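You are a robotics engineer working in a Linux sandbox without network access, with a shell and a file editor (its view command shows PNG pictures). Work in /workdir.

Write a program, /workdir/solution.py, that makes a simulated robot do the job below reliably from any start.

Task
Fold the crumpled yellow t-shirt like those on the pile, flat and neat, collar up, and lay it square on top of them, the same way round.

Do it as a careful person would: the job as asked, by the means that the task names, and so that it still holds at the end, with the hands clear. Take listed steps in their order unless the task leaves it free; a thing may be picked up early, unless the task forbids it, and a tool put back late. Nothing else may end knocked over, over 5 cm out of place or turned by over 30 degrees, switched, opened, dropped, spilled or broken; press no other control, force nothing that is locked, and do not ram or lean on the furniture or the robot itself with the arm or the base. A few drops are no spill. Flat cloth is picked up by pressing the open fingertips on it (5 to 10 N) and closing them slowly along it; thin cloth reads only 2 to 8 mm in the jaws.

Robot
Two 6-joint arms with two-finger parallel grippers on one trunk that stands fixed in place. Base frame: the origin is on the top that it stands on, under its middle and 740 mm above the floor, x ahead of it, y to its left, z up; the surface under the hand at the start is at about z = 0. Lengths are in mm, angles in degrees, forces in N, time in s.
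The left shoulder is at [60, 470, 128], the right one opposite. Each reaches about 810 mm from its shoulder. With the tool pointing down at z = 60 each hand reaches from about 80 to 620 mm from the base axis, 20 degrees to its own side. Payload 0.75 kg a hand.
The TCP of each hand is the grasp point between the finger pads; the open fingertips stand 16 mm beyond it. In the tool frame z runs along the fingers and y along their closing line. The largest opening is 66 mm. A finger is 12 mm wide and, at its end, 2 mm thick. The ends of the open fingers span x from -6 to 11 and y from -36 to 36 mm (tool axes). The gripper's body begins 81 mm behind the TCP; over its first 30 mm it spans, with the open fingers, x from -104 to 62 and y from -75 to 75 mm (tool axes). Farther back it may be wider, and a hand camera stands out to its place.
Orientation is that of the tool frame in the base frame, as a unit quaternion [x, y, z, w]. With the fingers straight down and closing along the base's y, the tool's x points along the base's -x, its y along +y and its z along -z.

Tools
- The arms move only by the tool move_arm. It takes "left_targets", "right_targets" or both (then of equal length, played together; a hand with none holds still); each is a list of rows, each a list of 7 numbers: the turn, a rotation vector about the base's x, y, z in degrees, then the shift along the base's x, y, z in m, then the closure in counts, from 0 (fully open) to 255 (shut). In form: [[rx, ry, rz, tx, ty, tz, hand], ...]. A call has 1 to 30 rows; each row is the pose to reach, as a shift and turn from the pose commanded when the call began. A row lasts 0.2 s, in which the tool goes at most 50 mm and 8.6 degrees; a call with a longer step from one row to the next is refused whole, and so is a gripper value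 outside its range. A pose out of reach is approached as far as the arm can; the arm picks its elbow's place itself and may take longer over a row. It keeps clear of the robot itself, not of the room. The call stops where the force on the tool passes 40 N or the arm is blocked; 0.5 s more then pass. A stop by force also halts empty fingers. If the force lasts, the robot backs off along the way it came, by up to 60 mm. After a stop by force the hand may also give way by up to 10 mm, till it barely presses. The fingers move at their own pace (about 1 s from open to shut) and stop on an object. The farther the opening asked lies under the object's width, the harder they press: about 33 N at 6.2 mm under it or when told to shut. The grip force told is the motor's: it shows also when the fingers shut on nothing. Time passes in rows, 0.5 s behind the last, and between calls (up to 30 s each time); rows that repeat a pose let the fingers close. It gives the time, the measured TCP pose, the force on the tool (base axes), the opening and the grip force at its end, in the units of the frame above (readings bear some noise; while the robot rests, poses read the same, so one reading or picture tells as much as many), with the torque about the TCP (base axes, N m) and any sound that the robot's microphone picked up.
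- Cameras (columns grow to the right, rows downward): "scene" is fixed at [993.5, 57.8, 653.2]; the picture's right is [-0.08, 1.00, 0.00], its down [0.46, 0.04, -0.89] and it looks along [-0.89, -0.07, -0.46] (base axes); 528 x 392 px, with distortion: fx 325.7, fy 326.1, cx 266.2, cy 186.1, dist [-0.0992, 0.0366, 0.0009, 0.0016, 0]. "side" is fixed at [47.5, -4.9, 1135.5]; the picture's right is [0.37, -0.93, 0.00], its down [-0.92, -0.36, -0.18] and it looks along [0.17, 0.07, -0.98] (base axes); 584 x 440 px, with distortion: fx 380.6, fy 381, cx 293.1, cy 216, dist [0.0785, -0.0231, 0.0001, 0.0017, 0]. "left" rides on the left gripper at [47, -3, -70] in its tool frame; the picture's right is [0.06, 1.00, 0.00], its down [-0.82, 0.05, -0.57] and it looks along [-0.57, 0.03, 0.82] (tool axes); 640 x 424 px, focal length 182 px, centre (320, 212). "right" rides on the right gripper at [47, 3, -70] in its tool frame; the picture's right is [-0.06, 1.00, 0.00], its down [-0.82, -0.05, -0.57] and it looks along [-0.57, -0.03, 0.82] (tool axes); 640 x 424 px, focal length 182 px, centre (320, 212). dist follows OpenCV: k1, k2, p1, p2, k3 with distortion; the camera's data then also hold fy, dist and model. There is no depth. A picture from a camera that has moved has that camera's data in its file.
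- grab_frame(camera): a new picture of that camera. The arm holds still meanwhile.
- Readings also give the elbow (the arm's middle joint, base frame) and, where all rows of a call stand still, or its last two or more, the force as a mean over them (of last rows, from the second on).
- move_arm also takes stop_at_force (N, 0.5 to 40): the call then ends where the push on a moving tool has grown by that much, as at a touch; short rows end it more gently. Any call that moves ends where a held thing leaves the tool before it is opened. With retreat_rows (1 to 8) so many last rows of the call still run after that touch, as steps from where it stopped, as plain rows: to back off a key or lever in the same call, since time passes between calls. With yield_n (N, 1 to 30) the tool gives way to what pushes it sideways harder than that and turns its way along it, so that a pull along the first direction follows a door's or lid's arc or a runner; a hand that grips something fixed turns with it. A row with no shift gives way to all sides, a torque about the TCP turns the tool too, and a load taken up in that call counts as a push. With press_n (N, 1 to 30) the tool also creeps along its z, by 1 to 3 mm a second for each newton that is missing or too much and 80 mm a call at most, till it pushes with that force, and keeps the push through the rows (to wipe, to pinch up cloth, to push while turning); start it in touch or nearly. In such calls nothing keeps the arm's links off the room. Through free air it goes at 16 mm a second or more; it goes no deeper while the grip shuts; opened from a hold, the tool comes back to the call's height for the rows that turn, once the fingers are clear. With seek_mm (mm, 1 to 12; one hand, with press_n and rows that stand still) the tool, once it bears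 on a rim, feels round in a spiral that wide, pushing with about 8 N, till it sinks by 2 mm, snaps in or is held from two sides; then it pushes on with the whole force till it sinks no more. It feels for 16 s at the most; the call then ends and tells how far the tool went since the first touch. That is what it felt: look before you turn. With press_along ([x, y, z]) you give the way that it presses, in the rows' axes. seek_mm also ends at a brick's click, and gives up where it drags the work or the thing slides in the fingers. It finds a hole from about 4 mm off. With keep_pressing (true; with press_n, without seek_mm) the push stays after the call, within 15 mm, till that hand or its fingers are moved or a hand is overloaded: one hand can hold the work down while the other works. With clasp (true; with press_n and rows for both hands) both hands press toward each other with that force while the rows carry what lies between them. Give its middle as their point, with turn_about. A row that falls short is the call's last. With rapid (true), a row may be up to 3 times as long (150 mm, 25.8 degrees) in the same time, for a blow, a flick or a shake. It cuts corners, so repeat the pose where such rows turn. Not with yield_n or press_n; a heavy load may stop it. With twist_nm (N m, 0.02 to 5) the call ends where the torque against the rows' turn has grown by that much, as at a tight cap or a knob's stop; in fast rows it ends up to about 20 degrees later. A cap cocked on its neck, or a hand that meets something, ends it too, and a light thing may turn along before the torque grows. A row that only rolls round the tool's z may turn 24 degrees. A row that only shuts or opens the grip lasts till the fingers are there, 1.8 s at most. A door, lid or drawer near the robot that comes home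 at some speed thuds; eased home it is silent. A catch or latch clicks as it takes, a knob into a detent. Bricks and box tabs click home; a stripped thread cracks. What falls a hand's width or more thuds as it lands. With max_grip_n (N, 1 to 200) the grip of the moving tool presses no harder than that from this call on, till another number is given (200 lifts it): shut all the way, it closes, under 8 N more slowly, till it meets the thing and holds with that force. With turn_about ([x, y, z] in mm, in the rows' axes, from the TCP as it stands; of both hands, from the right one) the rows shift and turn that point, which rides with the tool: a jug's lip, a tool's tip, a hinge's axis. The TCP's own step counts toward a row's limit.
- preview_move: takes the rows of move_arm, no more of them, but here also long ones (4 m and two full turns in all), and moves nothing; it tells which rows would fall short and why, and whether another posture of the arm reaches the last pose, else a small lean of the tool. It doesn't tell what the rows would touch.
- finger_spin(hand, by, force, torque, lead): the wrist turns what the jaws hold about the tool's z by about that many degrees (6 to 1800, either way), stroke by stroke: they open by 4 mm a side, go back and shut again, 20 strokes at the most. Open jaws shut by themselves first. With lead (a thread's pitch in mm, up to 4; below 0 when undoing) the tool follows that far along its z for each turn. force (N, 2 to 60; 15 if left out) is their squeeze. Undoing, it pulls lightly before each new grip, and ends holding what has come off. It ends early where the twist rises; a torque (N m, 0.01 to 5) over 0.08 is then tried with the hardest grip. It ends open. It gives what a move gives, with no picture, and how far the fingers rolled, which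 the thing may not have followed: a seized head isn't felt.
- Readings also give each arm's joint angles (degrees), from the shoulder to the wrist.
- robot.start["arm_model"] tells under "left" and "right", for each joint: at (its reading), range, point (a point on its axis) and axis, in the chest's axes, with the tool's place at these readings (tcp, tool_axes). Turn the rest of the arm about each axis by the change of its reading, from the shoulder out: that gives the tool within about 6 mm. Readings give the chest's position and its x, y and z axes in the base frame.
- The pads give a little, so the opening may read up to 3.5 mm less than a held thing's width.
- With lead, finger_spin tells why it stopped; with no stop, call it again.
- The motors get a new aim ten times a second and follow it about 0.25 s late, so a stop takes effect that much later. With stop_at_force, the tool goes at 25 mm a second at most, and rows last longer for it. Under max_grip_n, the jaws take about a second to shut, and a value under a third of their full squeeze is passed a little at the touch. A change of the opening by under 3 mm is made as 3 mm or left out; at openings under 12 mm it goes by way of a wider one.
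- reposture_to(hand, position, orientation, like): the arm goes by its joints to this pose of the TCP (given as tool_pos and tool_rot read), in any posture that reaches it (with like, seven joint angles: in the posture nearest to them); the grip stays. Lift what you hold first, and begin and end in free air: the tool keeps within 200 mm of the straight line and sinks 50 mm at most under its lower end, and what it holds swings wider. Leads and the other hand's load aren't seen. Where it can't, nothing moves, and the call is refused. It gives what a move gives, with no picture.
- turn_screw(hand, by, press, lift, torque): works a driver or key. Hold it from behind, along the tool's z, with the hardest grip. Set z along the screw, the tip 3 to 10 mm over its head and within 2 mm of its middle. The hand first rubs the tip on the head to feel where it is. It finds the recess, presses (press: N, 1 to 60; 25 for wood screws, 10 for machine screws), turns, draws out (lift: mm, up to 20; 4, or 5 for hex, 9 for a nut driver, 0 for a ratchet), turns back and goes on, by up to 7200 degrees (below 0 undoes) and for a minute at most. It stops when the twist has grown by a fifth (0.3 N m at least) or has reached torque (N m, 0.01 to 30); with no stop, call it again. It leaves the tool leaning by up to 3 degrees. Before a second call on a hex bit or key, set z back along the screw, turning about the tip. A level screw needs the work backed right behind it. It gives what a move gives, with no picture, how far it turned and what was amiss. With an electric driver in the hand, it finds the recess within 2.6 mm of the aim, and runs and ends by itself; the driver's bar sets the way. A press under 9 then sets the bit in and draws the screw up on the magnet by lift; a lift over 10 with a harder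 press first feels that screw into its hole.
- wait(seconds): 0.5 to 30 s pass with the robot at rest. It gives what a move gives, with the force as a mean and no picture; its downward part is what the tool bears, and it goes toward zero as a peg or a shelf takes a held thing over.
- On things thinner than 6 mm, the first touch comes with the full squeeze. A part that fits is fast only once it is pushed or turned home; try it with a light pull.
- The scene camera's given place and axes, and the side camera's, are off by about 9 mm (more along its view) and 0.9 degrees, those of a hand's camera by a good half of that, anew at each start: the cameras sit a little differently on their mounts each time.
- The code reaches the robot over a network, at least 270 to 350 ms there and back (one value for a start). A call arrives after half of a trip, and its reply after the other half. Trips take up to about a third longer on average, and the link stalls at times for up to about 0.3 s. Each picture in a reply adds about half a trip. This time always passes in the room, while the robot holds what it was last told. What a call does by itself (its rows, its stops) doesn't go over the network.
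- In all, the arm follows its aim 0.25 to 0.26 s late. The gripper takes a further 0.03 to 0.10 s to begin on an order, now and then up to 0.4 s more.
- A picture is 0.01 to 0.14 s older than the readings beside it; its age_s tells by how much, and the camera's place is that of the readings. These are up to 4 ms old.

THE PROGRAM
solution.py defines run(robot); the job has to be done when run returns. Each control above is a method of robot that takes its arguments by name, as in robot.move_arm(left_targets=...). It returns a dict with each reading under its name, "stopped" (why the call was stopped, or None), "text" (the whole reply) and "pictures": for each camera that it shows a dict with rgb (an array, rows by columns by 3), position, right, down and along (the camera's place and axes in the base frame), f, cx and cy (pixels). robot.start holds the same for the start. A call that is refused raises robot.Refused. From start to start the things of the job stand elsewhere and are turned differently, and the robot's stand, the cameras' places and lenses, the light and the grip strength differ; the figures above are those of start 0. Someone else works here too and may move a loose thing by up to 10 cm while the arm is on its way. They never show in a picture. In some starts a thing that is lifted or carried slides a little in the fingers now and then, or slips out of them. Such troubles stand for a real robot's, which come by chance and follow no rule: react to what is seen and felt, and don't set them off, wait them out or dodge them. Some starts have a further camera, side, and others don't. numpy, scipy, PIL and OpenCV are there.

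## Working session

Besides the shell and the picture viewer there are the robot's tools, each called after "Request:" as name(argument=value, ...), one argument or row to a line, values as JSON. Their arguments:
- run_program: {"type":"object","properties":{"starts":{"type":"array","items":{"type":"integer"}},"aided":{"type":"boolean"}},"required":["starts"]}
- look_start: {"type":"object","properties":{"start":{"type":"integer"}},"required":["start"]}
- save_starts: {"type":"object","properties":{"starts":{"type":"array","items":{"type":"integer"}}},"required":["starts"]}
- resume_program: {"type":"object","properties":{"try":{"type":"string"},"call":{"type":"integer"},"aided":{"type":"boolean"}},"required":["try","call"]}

Start 0 reads:
t: 0.0
left_tool_pos: [353.1, 440.5, 315.2]
left_tool_rot: [-0.001, 1.0, 0.001, -0.006]
left_wrist_force: [-0.1, 0.1, 0.6]
left_torque: [0.02, -0.04, 0.03]
left_gripper_width: 66.0
left_finger_force: 0.0
left_joint angles: [5.8, -9.6, 0.0, 84.0, 0.0, 106.5, 5.9]
left_elbow: [67.9, 469.1, 433.9]
right_tool_pos: [395.2, -470.5, 203.3]
right_tool_rot: [-0.001, 1.0, -0.001, -0.007]
right_wrist_force: [0.4, 0.1, -0.5]
right_torque: [0.0, -0.02, 0.0]
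right_gripper_width: 66.0
right_finger_force: 0.1
right_joint angles: [0.0, -3.8, 0.0, 99.2, -0.1, 85.5, -0.2]
right_elbow: [100.2, -470.0, 430.8]
chest position: [0.2, -0.1, 128.1]
chest axes: [[1.0, 0.0, 0.0], [0.0, 1.0, 0.0], [0.0, 0.0, 1.0]]
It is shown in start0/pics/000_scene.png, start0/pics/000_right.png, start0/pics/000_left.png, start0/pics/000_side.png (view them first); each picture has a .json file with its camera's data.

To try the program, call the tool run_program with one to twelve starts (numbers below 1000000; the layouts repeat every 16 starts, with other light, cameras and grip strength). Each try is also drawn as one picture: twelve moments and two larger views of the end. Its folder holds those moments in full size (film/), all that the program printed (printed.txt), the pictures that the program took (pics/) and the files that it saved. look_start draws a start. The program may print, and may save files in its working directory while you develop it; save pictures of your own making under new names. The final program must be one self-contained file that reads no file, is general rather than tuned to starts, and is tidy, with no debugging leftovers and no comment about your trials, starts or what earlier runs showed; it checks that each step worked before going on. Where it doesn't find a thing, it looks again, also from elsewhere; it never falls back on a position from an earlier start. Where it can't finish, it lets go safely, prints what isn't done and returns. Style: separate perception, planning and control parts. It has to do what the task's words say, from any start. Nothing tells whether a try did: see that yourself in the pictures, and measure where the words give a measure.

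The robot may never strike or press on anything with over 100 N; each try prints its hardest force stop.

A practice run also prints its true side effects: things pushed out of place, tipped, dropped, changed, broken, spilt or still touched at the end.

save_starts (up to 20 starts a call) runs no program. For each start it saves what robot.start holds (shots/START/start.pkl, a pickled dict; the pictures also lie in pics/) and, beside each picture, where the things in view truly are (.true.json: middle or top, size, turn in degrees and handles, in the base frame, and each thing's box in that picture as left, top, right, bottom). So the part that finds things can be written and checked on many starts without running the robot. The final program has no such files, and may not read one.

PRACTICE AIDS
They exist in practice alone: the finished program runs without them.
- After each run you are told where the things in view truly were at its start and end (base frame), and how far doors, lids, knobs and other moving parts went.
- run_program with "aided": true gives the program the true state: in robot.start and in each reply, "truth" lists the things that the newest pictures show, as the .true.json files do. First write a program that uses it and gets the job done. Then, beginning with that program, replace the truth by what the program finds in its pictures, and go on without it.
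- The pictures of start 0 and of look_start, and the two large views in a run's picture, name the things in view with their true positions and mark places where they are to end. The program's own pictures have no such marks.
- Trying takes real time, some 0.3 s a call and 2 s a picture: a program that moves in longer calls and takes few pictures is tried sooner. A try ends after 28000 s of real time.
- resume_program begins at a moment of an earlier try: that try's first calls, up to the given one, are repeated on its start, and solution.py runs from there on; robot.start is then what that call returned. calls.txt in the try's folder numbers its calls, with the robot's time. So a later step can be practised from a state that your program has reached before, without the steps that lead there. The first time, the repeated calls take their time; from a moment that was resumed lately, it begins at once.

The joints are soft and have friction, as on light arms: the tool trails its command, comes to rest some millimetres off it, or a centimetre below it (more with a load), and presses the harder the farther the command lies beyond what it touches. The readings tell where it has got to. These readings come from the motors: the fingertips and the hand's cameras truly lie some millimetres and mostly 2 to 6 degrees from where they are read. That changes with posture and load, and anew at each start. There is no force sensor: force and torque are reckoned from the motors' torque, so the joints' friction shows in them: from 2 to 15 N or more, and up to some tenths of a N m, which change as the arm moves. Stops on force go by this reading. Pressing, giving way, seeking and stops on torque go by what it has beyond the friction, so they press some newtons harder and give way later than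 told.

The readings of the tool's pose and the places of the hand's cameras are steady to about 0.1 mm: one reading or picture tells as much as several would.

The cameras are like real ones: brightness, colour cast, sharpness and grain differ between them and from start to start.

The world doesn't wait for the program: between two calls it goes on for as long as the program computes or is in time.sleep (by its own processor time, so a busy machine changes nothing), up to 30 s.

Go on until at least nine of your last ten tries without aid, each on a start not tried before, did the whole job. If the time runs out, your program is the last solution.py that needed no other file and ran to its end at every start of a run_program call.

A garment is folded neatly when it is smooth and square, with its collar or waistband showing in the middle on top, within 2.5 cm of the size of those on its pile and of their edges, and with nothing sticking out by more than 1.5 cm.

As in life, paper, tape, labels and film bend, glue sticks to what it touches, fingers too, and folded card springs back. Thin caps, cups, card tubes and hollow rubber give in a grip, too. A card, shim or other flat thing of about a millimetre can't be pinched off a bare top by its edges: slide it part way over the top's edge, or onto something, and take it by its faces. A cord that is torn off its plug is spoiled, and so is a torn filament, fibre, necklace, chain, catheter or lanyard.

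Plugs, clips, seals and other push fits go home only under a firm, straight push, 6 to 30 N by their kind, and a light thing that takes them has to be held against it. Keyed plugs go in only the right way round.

```bash
cd /workdir; ls -laR . | head -50; cat start0/pics/*.json; nproc; free -g; python3 -V; pip list 2>/dev/null
```

```text
.:
total 16
drwxr-xr-x  4 agent agent 4096 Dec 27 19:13 .
drwxr-xr-x 22 root  root  4096 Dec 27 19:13 ..
drwxr-xr-x  2 agent agent 4096 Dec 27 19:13 pics
drwxr-xr-x  3 agent agent 4096 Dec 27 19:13 start0

./pics:
total 8
drwxr-xr-x 2 agent agent 4096 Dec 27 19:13 .
drwxr-xr-x 4 agent agent 4096 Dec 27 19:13 ..

./start0:
total 12
drwxr-xr-x 3 agent agent 4096 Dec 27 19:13 .
drwxr-xr-x 4 agent agent 4096 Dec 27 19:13 ..
drwxr-xr-x 2 agent agent 4096 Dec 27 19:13 pics

./start0/pics:
total 1368
drwxr-xr-x 2 agent agent   4096 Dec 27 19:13 .
drwxr-xr-x 3 agent agent   4096 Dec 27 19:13 ..
-rw-r--r-- 1 agent agent    194 Jan  1  1970 000_left.json
-rw-r--r-- 1 agent agent 362376 Jan  1  1970 000_left.png
-rw-r--r-- 1 agent agent    198 Jan  1  1970 000_right.json
-rw-r--r-- 1 agent agent 327072 Jan  1  1970 000_right.png
-rw-r--r-- 1 agent agent    270 Jan  1  1970 000_scene.json
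-rw-r--r-- 1 agent agent 267355 Jan  1  1970 000_scene.png
-rw-r--r-- 1 agent agent    268 Jan  1  1970 000_side.json
-rw-r--r-- 1 agent agent 412686 Jan  1  1970 000_side.png
{"position": [306.3, 436.9, 386.0], "right": [-0.0614, 0.9981, 0.0015], "down": [0.8233, 0.0498, 0.5655], "along": [0.5643, 0.036, -0.8247], "f": 181.8, "cx": 320.0, "cy": 212.0, "age_s": 0.037}{"position": [349.5, -467.4, 273.6], "right": [0.0578, 0.9983, -0.0036], "down": [0.8244, -0.0456, 0.5641], "along": [0.5629, -0.0356, -0.8257], "f": 181.8, "cx": 320.0, "cy": 212.0, "age_s": 0.051}{"position": [993.5, 57.8, 653.2], "right": [-0.0779, 0.997, 0.0], "down": [0.4584, 0.0358, -0.888], "along": [-0.8853, -0.0692, -0.4598], "f": 325.7, "cx": 266.2, "cy": 186.1, "fy": 326.1, "dist": [-0.0992, 0.0366, 0.0009, 0.0016, 0], "model": "radial", "age_s": 0.032}{"position": [47.5, -4.9, 1135.5], "right": [0.368, -0.9298, 0.0], "down": [-0.915, -0.3622, -0.178], "along": [0.1655, 0.0655, -0.984], "f": 380.6, "cx": 293.1, "cy": 216.0, "fy": 381.0, "dist": [0.0785, -0.0231, 0.0001, 0.0017, 0], "model": "radial", "age_s": 0.041}2
               total        used        free      shared  buff/cache   available
Mem:               3           0           3           0           0           3
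Swap:              0           0           0
Python 3.13.15
```

View /workdir/start0/pics/000_scene.png

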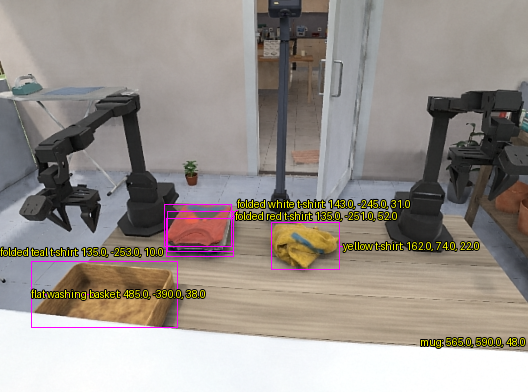

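View /workdir/start0/pics/000_side.png

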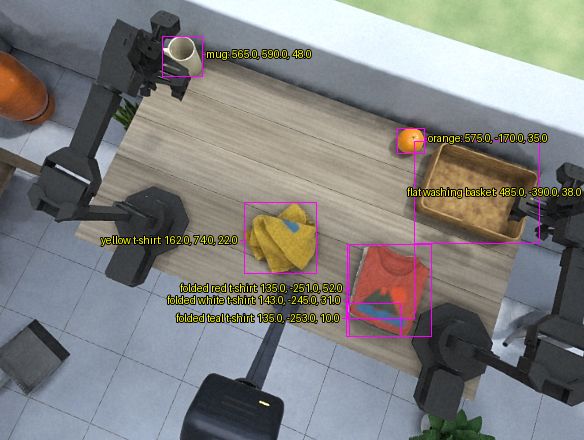

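View /workdir/start0/pics/000_left.png

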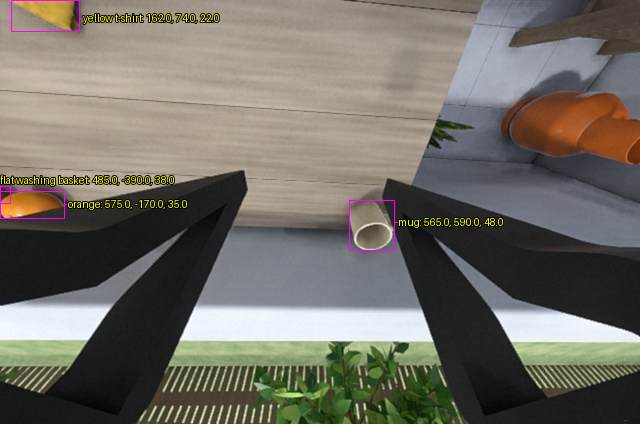

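View /workdir/start0/pics/000_right.png

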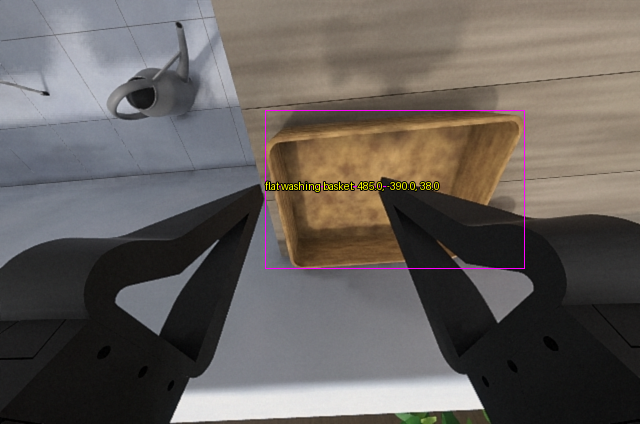

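Request:
save_starts(
  starts=[0,1,2,3,4,5,6,7,8,9,10,11,12,13,14,15],
)

```text
shots/0: start.pkl, pics/000_scene.true.json, pics/000_right.true.json, pics/000_left.true.json, pics/000_side.true.json
shots/1: start.pkl, pics/000_scene.true.json, pics/000_right.true.json, pics/000_left.true.json, pics/000_side.true.json
shots/2: start.pkl, pics/000_scene.true.json, pics/000_right.true.json, pics/000_left.true.json, pics/000_side.true.json
shots/3: start.pkl, pics/000_scene.true.json, pics/000_right.true.json, pics/000_left.true.json, pics/000_side.true.json
shots/4: start.pkl, pics/000_scene.true.json, pics/000_right.true.json, pics/000_left.true.json, pics/000_side.true.json
shots/5: start.pkl, pics/000_scene.true.json, pics/000_right.true.json, pics/000_left.true.json, pics/000_side.true.json
shots/6: start.pkl, pics/000_scene.true.json, pics/000_right.true.json, pics/000_left.true.json, pics/000_side.true.json
shots/7: start.pkl, pics/000_scene.true.json, pics/000_right.true.json, pics/000_left.true.json, pics/000_side.true.json
shots/8: start.pkl, pics/000_scene.true.json, pics/000_right.true.json, pics/000_left.true.json, pics/000_side.true.json
shots/9: start.pkl, pics/000_scene.true.json, pics/000_right.true.json, pics/000_left.true.json, pics/000_side.true.json
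shots/10: start.pkl, pics/000_scene.true.json, pics/000_right.true.json, pics/000_left.true.json, pics/000_side.true.json
shots/11: start.pkl, pics/000_scene.true.json, pics/000_right.true.json, pics/000_left.true.json, pics/000_side.true.json
shots/12: start.pkl, pics/000_scene.true.json, pics/000_right.true.json, pics/000_left.true.json, pics/000_side.true.json
shots/13: start.pkl, pics/000_scene.true.json, pics/000_right.true.json, pics/000_left.true.json, pics/000_side.true.json
shots/14: start.pkl, pics/000_scene.true.json, pics/000_right.true.json, pics/000_left.true.json, pics/000_side.true.json
shots/15: start.pkl, pics/000_scene.true.json, pics/000_right.true.json, pics/000_left.true.json, pics/000_side.true.json
```

```bash
cd /workdir; ls shots/0 shots/0/pics; cat shots/0/pics/000_side.true.json; echo; python3 -c "
import pickle,numpy as np
s=pickle.load(open('shots/0/start.pkl','rb'))
for k,v in s.items():
    if k=='pictures':
        for c,p in v.items(): print(c,{a:(b.shape if a=='rgb' else b) for a,b in p.items()})
    else: print(k,v)
import scipy,cv2,PIL
print(np.__version__,scipy.__version__,cv2.__version__,PIL.__version__)
"; python3 -c "import matplotlib" ; python3 -c "import numba"; python3 -c "import mujoco"; python3 -c "import torch"; which gcc g++ cc clang tcc
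```

```text
shots/0:
pics
start.pkl

shots/0/pics:
000_left.json
000_left.png
000_left.true.json
000_right.json
000_right.png
000_right.true.json
000_scene.json
000_scene.png
000_scene.true.json
000_side.json
000_side.png
000_side.true.json
{"time_s": 0.0, "things": [{"name": "yellow t-shirt", "centre": [162.0, 74.0, 22.0], "corners": [[272.0, 89.0, 11.0], [124.0, 197.0, 5.0], [50.0, 72.0, 15.0], [152.0, -21.0, 17.0]], "top_z": 65.0, "own_corners": [[109.0, 58.0, 3.0], [167.0, 79.0, 2.0], [186.0, 8.0, 1.0], [135.0, 194.0, 2.0]], "lies_open": 0.22, "neck": [213.0, 102.0, 2.0], "box": [244, 202, 316, 273]}, {"name": "flat washing basket", "centre": [485.0, -390.0, 38.0], "size": [210.0, 280.0, 75.0], "yaw": 0.0, "tilt": 0, "foot_top_z": [0.0, 75.0], "box": [414, 141, 539, 243]}, {"name": "folded red t-shirt", "centre": [135.0, -251.0, 52.0], "size": [189.0, 229.0, 21.0], "yaw": -90.0, "tilt": 0, "foot_top_z": [42.0, 62.0], "box": [349, 244, 431, 336]}, {"name": "mug", "centre": [565.0, 590.0, 48.0], "size": [116.0, 78.0, 95.0], "yaw": 110.0, "tilt": 0, "foot_top_z": [0.0, 95.0], "handles": [[547.0, 640.0, 56.0]], "box": [162, 36, 202, 76]}, {"name": "folded white t-shirt", "centre": [143.0, -245.0, 31.0], "size": [189.0, 229.0, 21.0], "yaw": -89.0, "tilt": 0, "foot_top_z": [18.0, 43.0], "box": [347, 244, 414, 318]}, {"name": "orange", "centre": [575.0, -170.0, 35.0], "size": [76.0, 76.0, 70.0], "yaw": -90.0, "tilt": 1, "foot_top_z": [0.0, 70.0], "box": [397, 128, 424, 153]}, {"name": "folded teal t-shirt", "centre": [135.0, -253.0, 10.0], "size": [189.0, 229.0, 21.0], "yaw": -91.0, "tilt": 0, "foot_top_z": [-2.0, 22.0], "box": [346, 303, 400, 336]}]}
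stopped None
text t: 0.0
left_tool_pos: [353.1, 440.5, 315.2]
left_tool_rot: [-0.001, 1.0, 0.001, -0.006]
left_wrist_force: [-0.1, 0.1, 0.6]
left_torque: [0.02, -0.04, 0.03]
left_gripper_width: 66.0
left_finger_force: 0.0
left_joint angles: [5.8, -9.6, 0.0, 84.0, 0.0, 106.5, 5.9]
left_elbow: [67.9, 469.1, 433.9]
right_tool_pos: [395.2, -470.5, 203.3]
right_tool_rot: [-0.001, 1.0, -0.001, -0.007]
right_wrist_force: [0.4, 0.1, -0.5]
right_torque: [0.0, -0.02, 0.0]
right_gripper_width: 66.0
right_finger_force: 0.1
right_joint angles: [0.0, -3.8, 0.0, 99.2, -0.1, 85.5, -0.2]
right_elbow: [100.2, -470.0, 430.8]
chest position: [0.2, -0.1, 128.1]
chest axes: [[1.0, 0.0, 0.0], [0.0, 1.0, 0.0], [0.0, 0.0, 1.0]]
t 0.0
left_tool_pos [353.1, 440.5, 315.2]
left_tool_rot [-0.001, 1.0, 0.001, -0.006]
left_wrist_force [-0.1, 0.1, 0.6]
left_torque [0.02, -0.04, 0.03]
left_gripper_width 66.0
left_finger_force 0.0
left_joint angles [5.8, -9.6, 0.0, 84.0, 0.0, 106.5, 5.9]
left_elbow [67.9, 469.1, 433.9]
right_tool_pos [395.2, -470.5, 203.3]
right_tool_rot [-0.001, 1.0, -0.001, -0.007]
right_wrist_force [0.4, 0.1, -0.5]
right_torque [0.0, -0.02, 0.0]
right_gripper_width 66.0
right_finger_force 0.1
right_joint angles [0.0, -3.8, 0.0, 99.2, -0.1, 85.5, -0.2]
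right_elbow [100.2, -470.0, 430.8]
chest position [0.2, -0.1, 128.1]
chest axes [[1.0, 0.0, 0.0], [0.0, 1.0, 0.0], [0.0, 0.0, 1.0]]
scene {'position': array([993.5,  57.8, 653.2]), 'right': array([-0.0779,  0.997 ,  0.    ]), 'down': array([ 0.4584,  0.0358, -0.888 ]), 'along': array([-0.8853, -0.0692, -0.4598]), 'f': 325.7, 'cx': 266.2, 'cy': 186.1, 'fy': 326.1, 'dist': array([-0.0992,  0.0366,  0.0009,  0.0016,  0.    ]), 'model': 'radial', 'age_s': 0.032, 'rgb': (392, 528, 3)}
right {'position': array([ 349.5, -467.4,  273.6]), 'right': array([ 0.0578,  0.9983, -0.0036]), 'down': array([ 0.8244, -0.0456,  0.5641]), 'along': array([ 0.5629, -0.0356, -0.8257]), 'f': 181.8, 'cx': 320.0, 'cy': 212.0, 'age_s': 0.051, 'rgb': (424, 640, 3)}
left {'position': array([306.3, 436.9, 386. ]), 'right': array([-0.0614,  0.9981,  0.0015]), 'down': array([0.8233, 0.0498, 0.5655]), 'along': array([ 0.5643,  0.036 , -0.8247]), 'f': 181.8, 'cx': 320.0, 'cy': 212.0, 'age_s': 0.037, 'rgb': (424, 640, 3)}
side {'position': array([  47.5,   -4.9, 1135.5]), 'right': array([ 0.368 , -0.9298,  0.    ]), 'down': array([-0.915 , -0.3622, -0.178 ]), 'along': array([ 0.1655,  0.0655, -0.984 ]), 'f': 380.6, 'cx': 293.1, 'cy': 216.0, 'fy': 381.0, 'dist': array([ 0.0785, -0.0231,  0.0001,  0.0017,  0.    ]), 'model': 'radial', 'age_s': 0.041, 'rgb': (440, 584, 3)}
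arm_model {'left': {'at': [5.79, -9.64, 0.0, 83.96, -0.01, 106.47, 5.85], 'range': [[-175.0, 175.0], [-104.0, 70.0], [0.0, 0.0], [2.0, 178.0], [-175.0, 175.0], [-105.0, 126.0], [-175.0, 175.0]], 'point': [[60.0, 470.0, -48.0], [60.0, 470.0, 0.0], [60.0, 470.0, 0.0], [68.4, 469.1, 305.8], [260.0, 449.7, 359.9], [355.8, 440.0, 386.9], [354.3, 440.2, 282.2]], 'axis': [[0.0, 0.0, -1.0], [0.1008, 0.9949, 0.0], [0.0, 0.0, 0.0], [0.1008, 0.9949, 0.0], [-0.9578, 0.0971, -0.2704], [0.1008, 0.9949, 0.0003], [0.0135, -0.0016, 0.9999]], 'slides': [False, False, False, False, False, False, False], 'tcp': [353.1, 440.4, 187.2], 'tool_axes': [[-0.9999, -0.002, 0.0127], [-0.002, 1.0, 0.0017], [-0.0127, 0.0016, -0.9999]]}, 'right': {'at': [-0.01, -3.8, 0.0, 99.22, -0.12, 85.47, -0.16], 'range': [[-175.0, 175.0], [-104.0, 70.0], [0.0, 0.0], [2.0, 178.0], [-175.0, 175.0], [-105.0, 126.0], [-175.0, 175.0]], 'point': [[60.0, -470.0, -48.0], [60.0, -470.0, 0.0], [60.0, -470.0, 0.0], [99.5, -470.0, 303.3], [298.6, -470.1, 284.4], [398.2, -470.1, 275.0], [396.6, -470.3, 170.3]], 'axis': [[0.0, 0.0, 1.0], [0.0003, 1.0, 0.0], [0.0, 0.0, 0.0], [0.0003, 1.0, 0.0], [0.9955, -0.0003, -0.0945], [0.0001, 1.0, -0.0021], [-0.0156, -0.0021, -0.9999]], 'slides': [False, False, False, False, False, False, False], 'tcp': [395.2, -470.5, 75.3], 'tool_axes': [[-0.9999, -0.0019, 0.0148], [-0.002, 1.0, -0.0021], [-0.0148, -0.0021, -0.9999]]}}
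2.3.5 1.16.1 4.12.0 12.3.0Traceback (most recent call last):
  File "<string>", line 1, in <module>
    import matplotlib
ModuleNotFoundError: No module named 'matplotlib'
Traceback (most recent call last):
  File "<string>", line 1, in <module>
    import numba
ModuleNotFoundError: No module named 'numba'
Traceback (most recent call last):
  File "<string>", line 1, in <module>
    import torch
ModuleNotFoundError: No module named 'torch'
which: no gcc in (/usr/local/sbin:/usr/local/bin:/usr/sbin:/usr/bin:/sbin:/bin)
which: no g++ in (/usr/local/sbin:/usr/local/bin:/usr/sbin:/usr/bin:/sbin:/bin)
which: no cc in (/usr/local/sbin:/usr/local/bin:/usr/sbin:/usr/bin:/sbin:/bin)
which: no clang in (/usr/local/sbin:/usr/local/bin:/usr/sbin:/usr/bin:/sbin:/bin)
which: no tcc in (/usr/local/sbin:/usr/local/bin:/usr/sbin:/usr/bin:/sbin:/bin)
```

```bash
cd /workdir; mkdir -p dev view; cat > dev/sheet.py <<'E'
import pickle,numpy as np,cv2,sys
for cam in ['side','scene']:
  for part in range(2):
    ims=[]
    for i in range(part*8,part*8+8):
        s=pickle.load(open(f'shots/{i}/start.pkl','rb'))
        im=s['pictures'][cam]['rgb'].copy()
        im=cv2.resize(im,(584,440))
        cv2.putText(im,str(i),(5,25),0,0.9,(255,0,0),2)
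        ims.append(im)
    ims.append(np.zeros_like(ims[0]))
    sh=np.vstack([np.hstack(ims[r*3:r*3+3]) for r in range(3)])
    cv2.imwrite(f'view/sheet_{cam}{part}.png',sh[...,::-1])
E
python3 dev/sheet.py
```

```text
(no output)
```

View /workdir/view/sheet_side0.png

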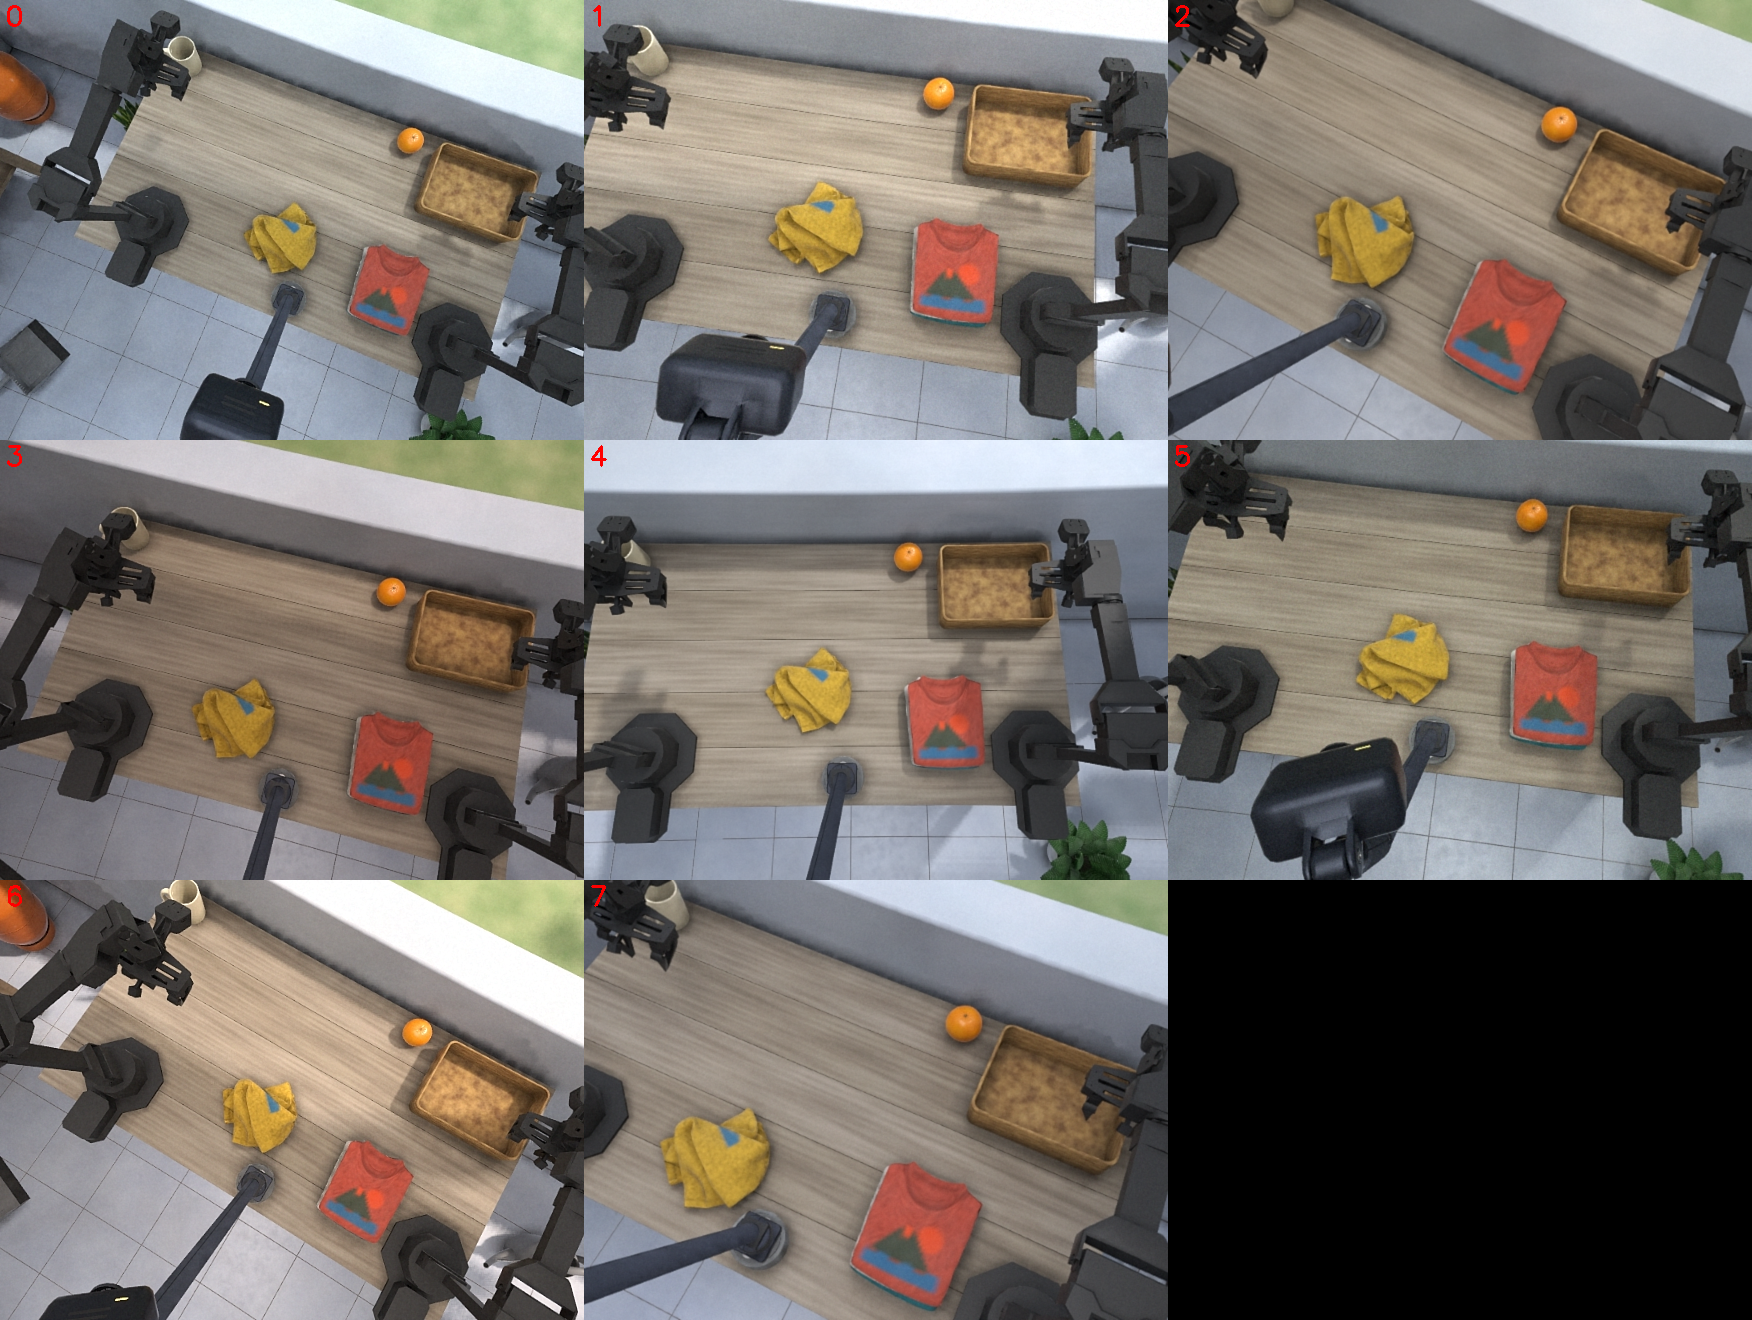

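View /workdir/view/sheet_side1.png

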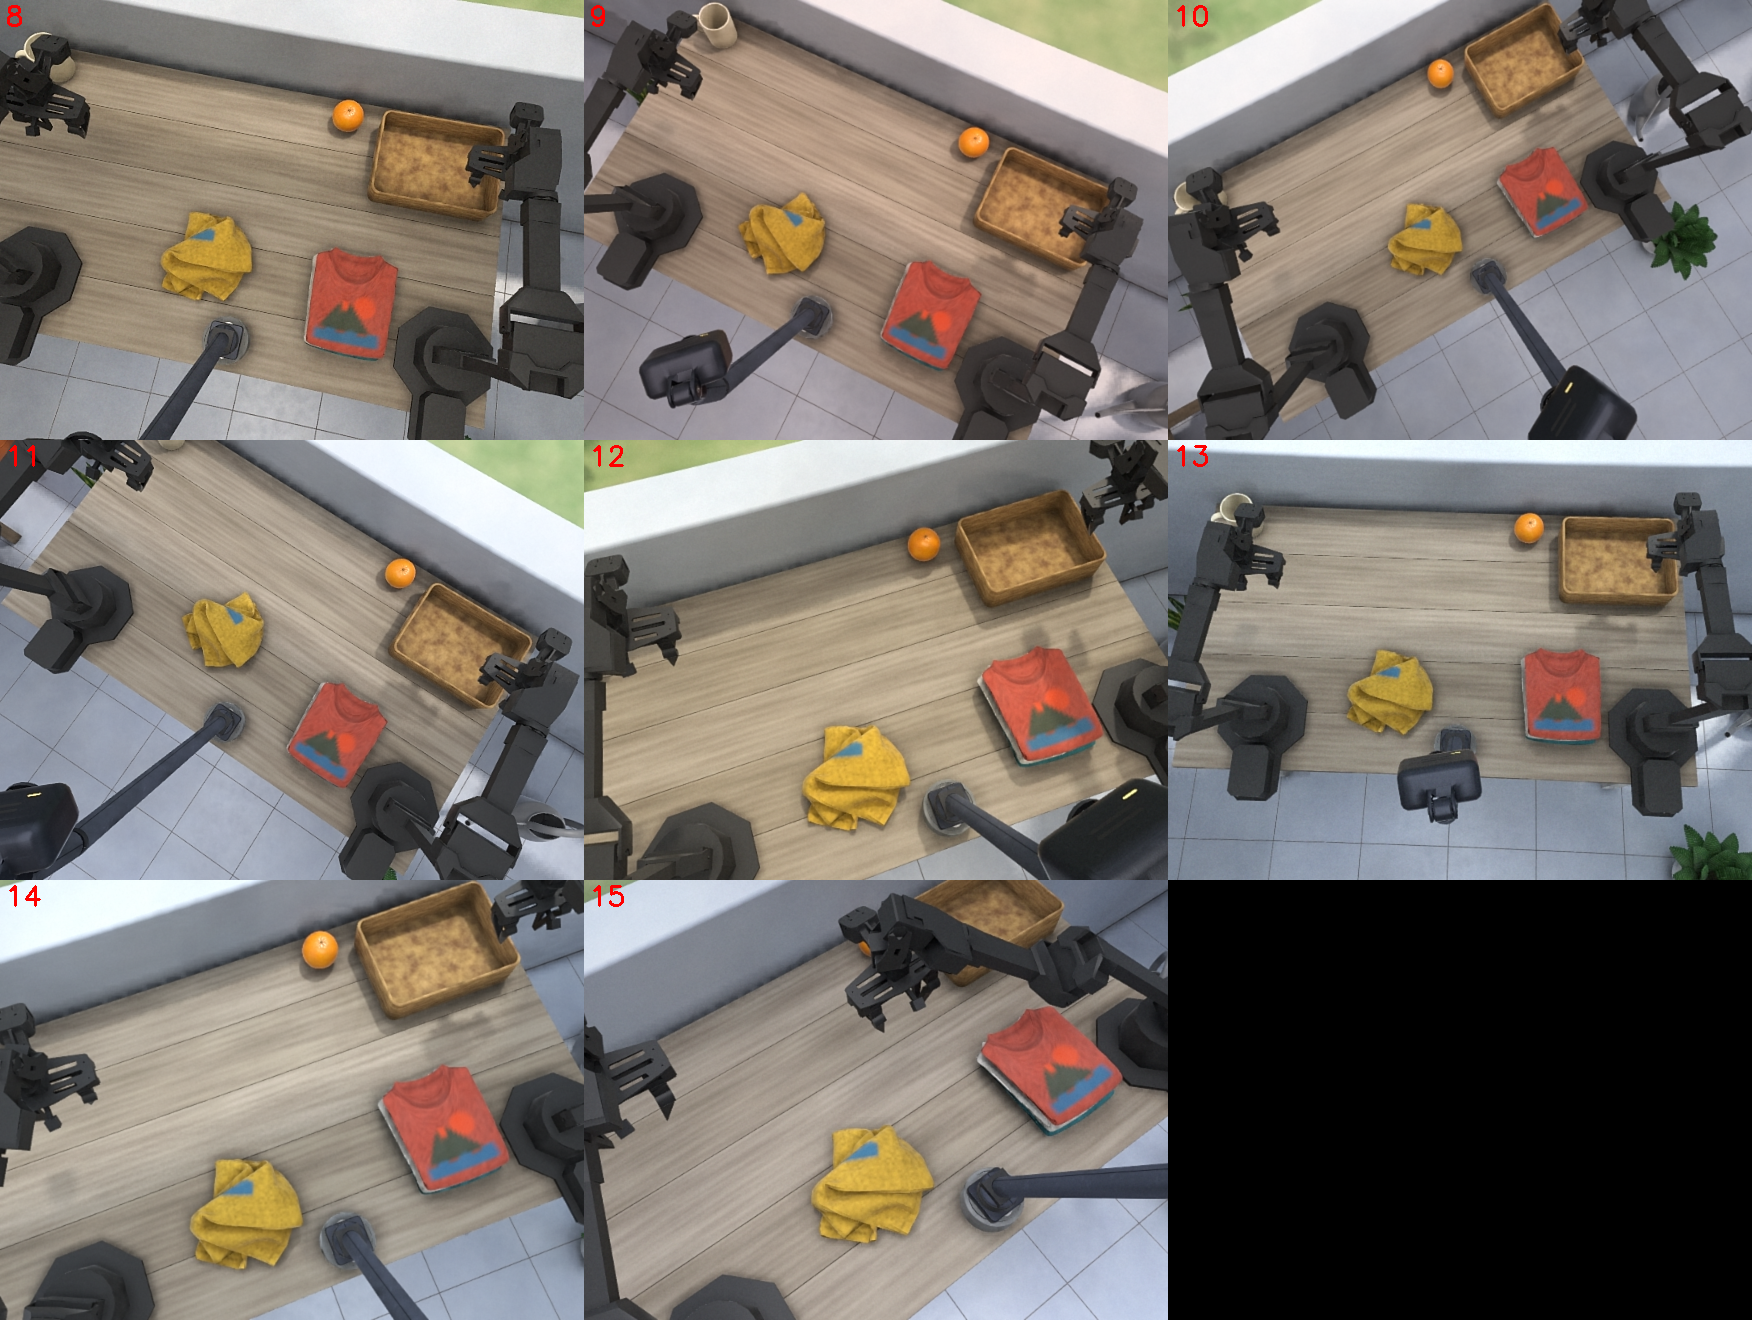

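View /workdir/view/sheet_scene0.png

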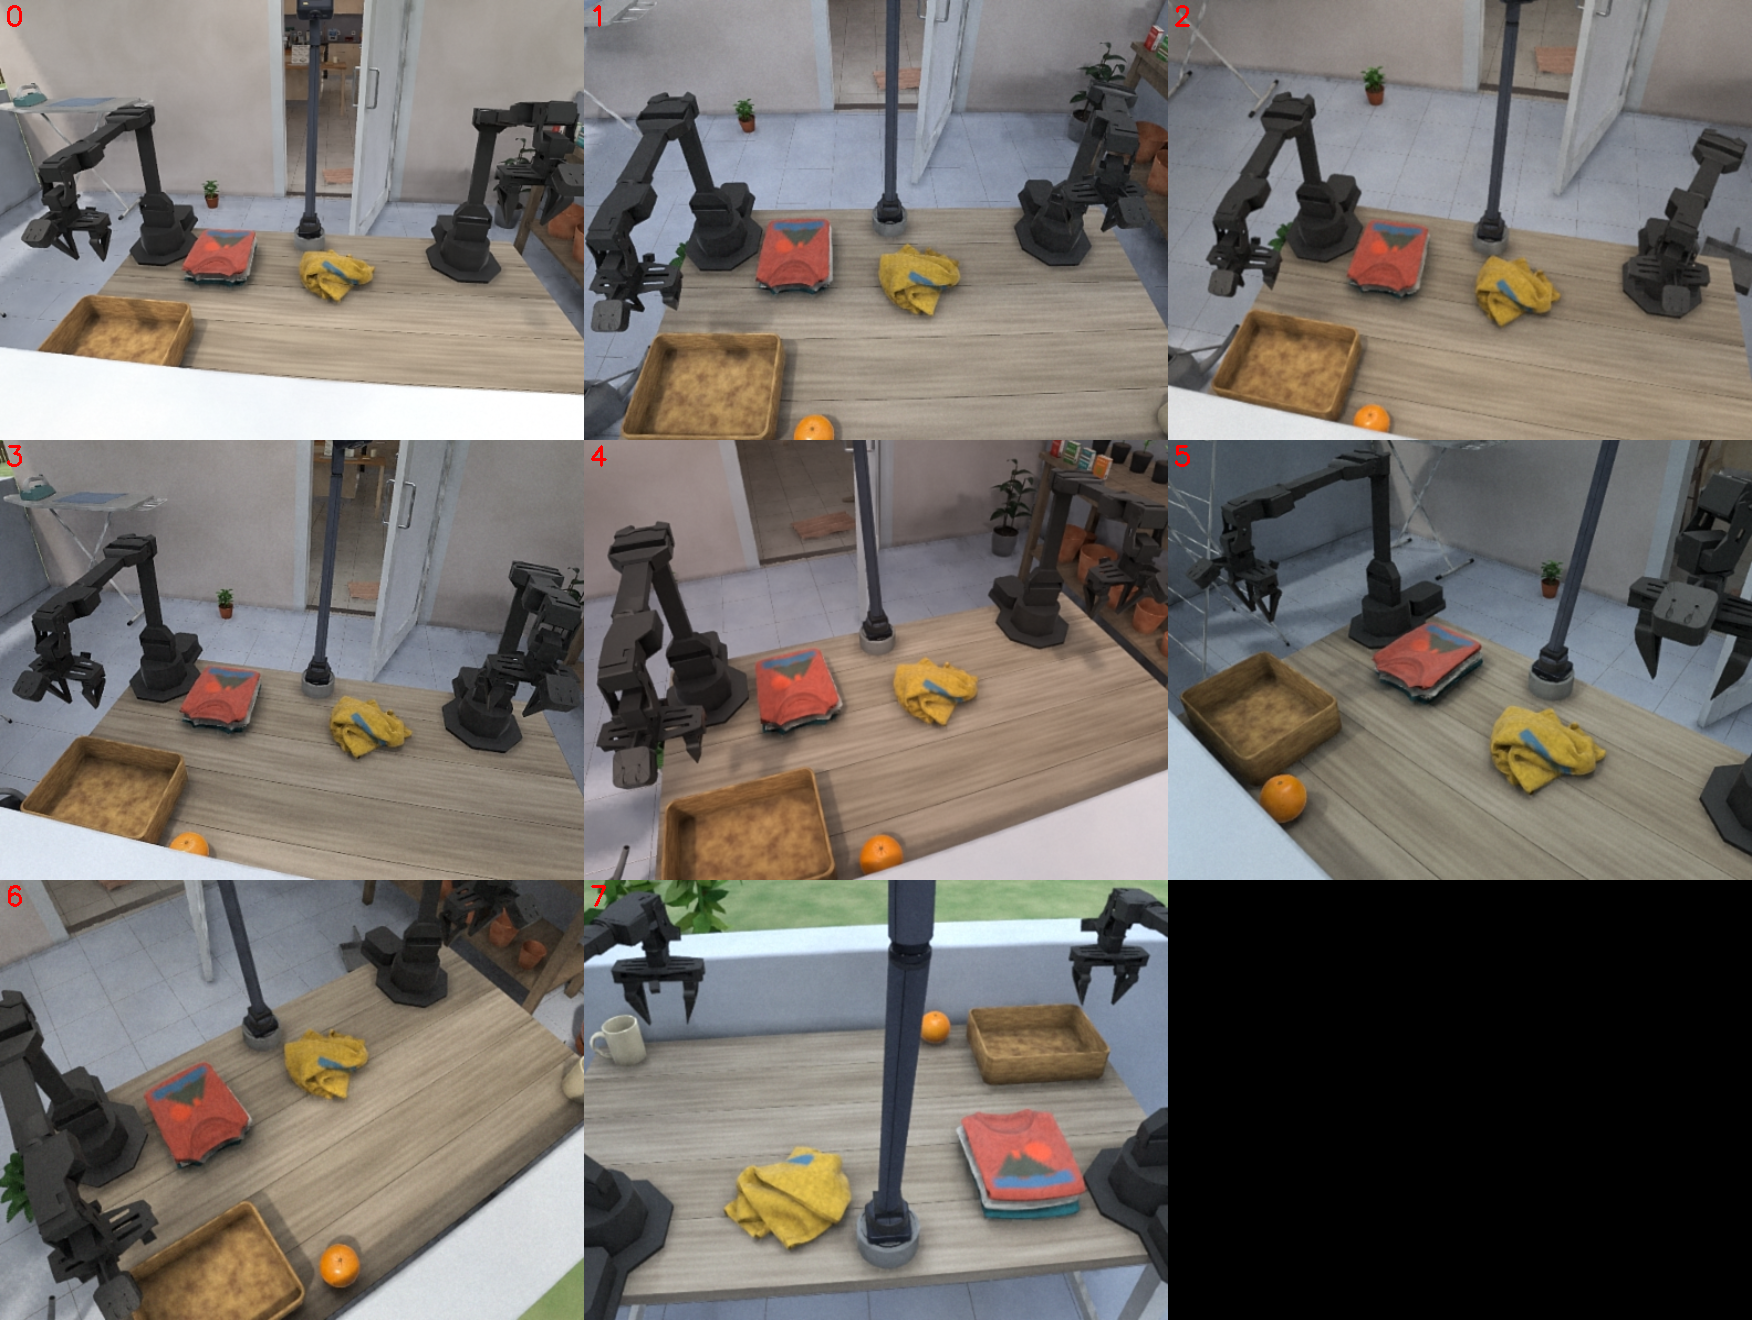

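View /workdir/view/sheet_scene1.png

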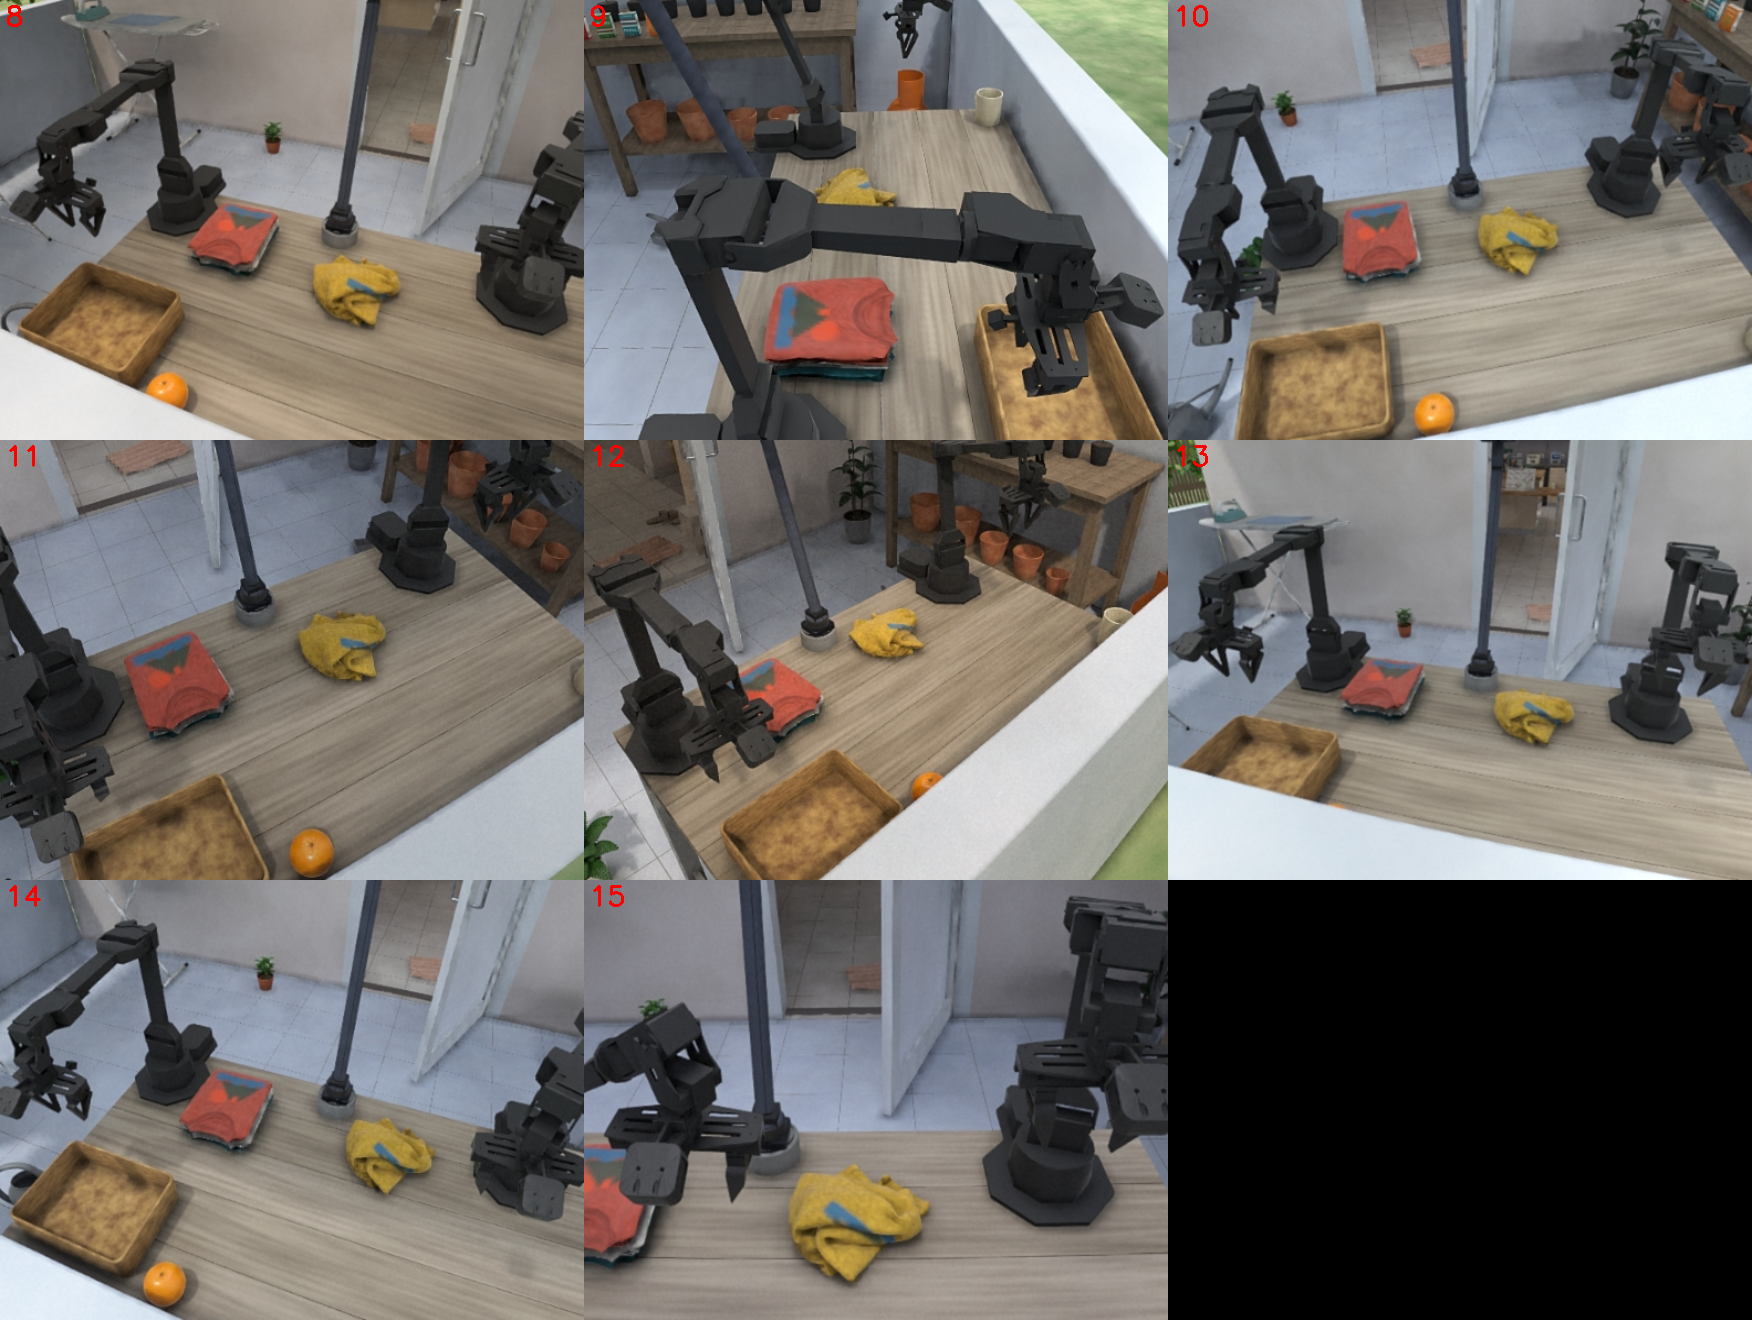

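Request:
save_starts(
  starts=[16,17,18,19,20,21,22,23,24,25,26,27,28,29,30,31,32,33,34,35],
)

```text
shots/16: start.pkl, pics/000_scene.true.json, pics/000_right.true.json, pics/000_left.true.json, pics/000_side.true.json
shots/17: start.pkl, pics/000_scene.true.json, pics/000_right.true.json, pics/000_left.true.json, pics/000_side.true.json
shots/18: start.pkl, pics/000_scene.true.json, pics/000_right.true.json, pics/000_left.true.json, pics/000_side.true.json
shots/19: start.pkl, pics/000_scene.true.json, pics/000_right.true.json, pics/000_left.true.json, pics/000_side.true.json
shots/20: start.pkl, pics/000_scene.true.json, pics/000_right.true.json, pics/000_left.true.json, pics/000_side.true.json
shots/21: start.pkl, pics/000_scene.true.json, pics/000_right.true.json, pics/000_left.true.json, pics/000_side.true.json
shots/22: start.pkl, pics/000_scene.true.json, pics/000_right.true.json, pics/000_left.true.json, pics/000_side.true.json
shots/23: start.pkl, pics/000_scene.true.json, pics/000_right.true.json, pics/000_left.true.json, pics/000_side.true.json
shots/24: start.pkl, pics/000_scene.true.json, pics/000_right.true.json, pics/000_left.true.json, pics/000_side.true.json
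shots/25: start.pkl, pics/000_scene.true.json, pics/000_right.true.json, pics/000_left.true.json, pics/000_side.true.json
shots/26: start.pkl, pics/000_scene.true.json, pics/000_right.true.json, pics/000_left.true.json, pics/000_side.true.json
shots/27: start.pkl, pics/000_scene.true.json, pics/000_right.true.json, pics/000_left.true.json, pics/000_side.true.json
shots/28: start.pkl, pics/000_scene.true.json, pics/000_right.true.json, pics/000_left.true.json, pics/000_side.true.json
shots/29: start.pkl, pics/000_scene.true.json, pics/000_right.true.json, pics/000_left.true.json, pics/000_side.true.json
shots/30: start.pkl, pics/000_scene.true.json, pics/000_right.true.json, pics/000_left.true.json, pics/000_side.true.json
shots/31: start.pkl, pics/000_scene.true.json, pics/000_right.true.json, pics/000_left.true.json, pics/000_side.true.json
shots/32: start.pkl, pics/000_scene.true.json, pics/000_right.true.json, pics/000_left.true.json, pics/000_side.true.json
shots/33: start.pkl, pics/000_scene.true.json, pics/000_right.true.json, pics/000_left.true.json, pics/000_side.true.json
shots/34: start.pkl, pics/000_scene.true.json, pics/000_right.true.json, pics/000_left.true.json, pics/000_side.true.json
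shots/35: start.pkl, pics/000_scene.true.json, pics/000_right.true.json, pics/000_left.true.json, pics/000_side.true.json
```

Request:
save_starts(
  starts=[1000,2001,3002,4003,50004,60005,70006,80007,900008,100009,110010,120011,130012,140013,150014,160015,777,888,999,12345],
)

```text
shots/1000: start.pkl, pics/000_scene.true.json, pics/000_right.true.json, pics/000_left.true.json, pics/000_side.true.json
shots/2001: start.pkl, pics/000_scene.true.json, pics/000_right.true.json, pics/000_left.true.json, pics/000_side.true.json
shots/3002: start.pkl, pics/000_scene.true.json, pics/000_right.true.json, pics/000_left.true.json, pics/000_side.true.json
shots/4003: start.pkl, pics/000_scene.true.json, pics/000_right.true.json, pics/000_left.true.json, pics/000_side.true.json
shots/50004: start.pkl, pics/000_scene.true.json, pics/000_right.true.json, pics/000_left.true.json, pics/000_side.true.json
shots/60005: start.pkl, pics/000_scene.true.json, pics/000_right.true.json, pics/000_left.true.json, pics/000_side.true.json
shots/70006: start.pkl, pics/000_scene.true.json, pics/000_right.true.json, pics/000_left.true.json, pics/000_side.true.json
shots/80007: start.pkl, pics/000_scene.true.json, pics/000_right.true.json, pics/000_left.true.json, pics/000_side.true.json
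shots/900008: start.pkl, pics/000_scene.true.json, pics/000_right.true.json, pics/000_left.true.json, pics/000_side.true.json
shots/100009: start.pkl, pics/000_scene.true.json, pics/000_right.true.json, pics/000_left.true.json, pics/000_side.true.json
shots/110010: start.pkl, pics/000_scene.true.json, pics/000_right.true.json, pics/000_left.true.json, pics/000_side.true.json
shots/120011: start.pkl, pics/000_scene.true.json, pics/000_right.true.json, pics/000_left.true.json, pics/000_side.true.json
shots/130012: start.pkl, pics/000_scene.true.json, pics/000_right.true.json, pics/000_left.true.json, pics/000_side.true.json
shots/140013: start.pkl, pics/000_scene.true.json, pics/000_right.true.json, pics/000_left.true.json, pics/000_side.true.json
shots/150014: start.pkl, pics/000_scene.true.json, pics/000_right.true.json, pics/000_left.true.json, pics/000_side.true.json
shots/160015: start.pkl, pics/000_scene.true.json, pics/000_right.true.json, pics/000_left.true.json, pics/000_side.true.json
shots/777: start.pkl, pics/000_scene.true.json, pics/000_right.true.json, pics/000_left.true.json, pics/000_side.true.json
shots/888: start.pkl, pics/000_scene.true.json, pics/000_right.true.json, pics/000_left.true.json, pics/000_side.true.json
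shots/999: start.pkl, pics/000_scene.true.json, pics/000_right.true.json, pics/000_left.true.json, pics/000_side.true.json
shots/12345: start.pkl, pics/000_scene.true.json, pics/000_right.true.json, pics/000_left.true.json, pics/000_side.true.json
```

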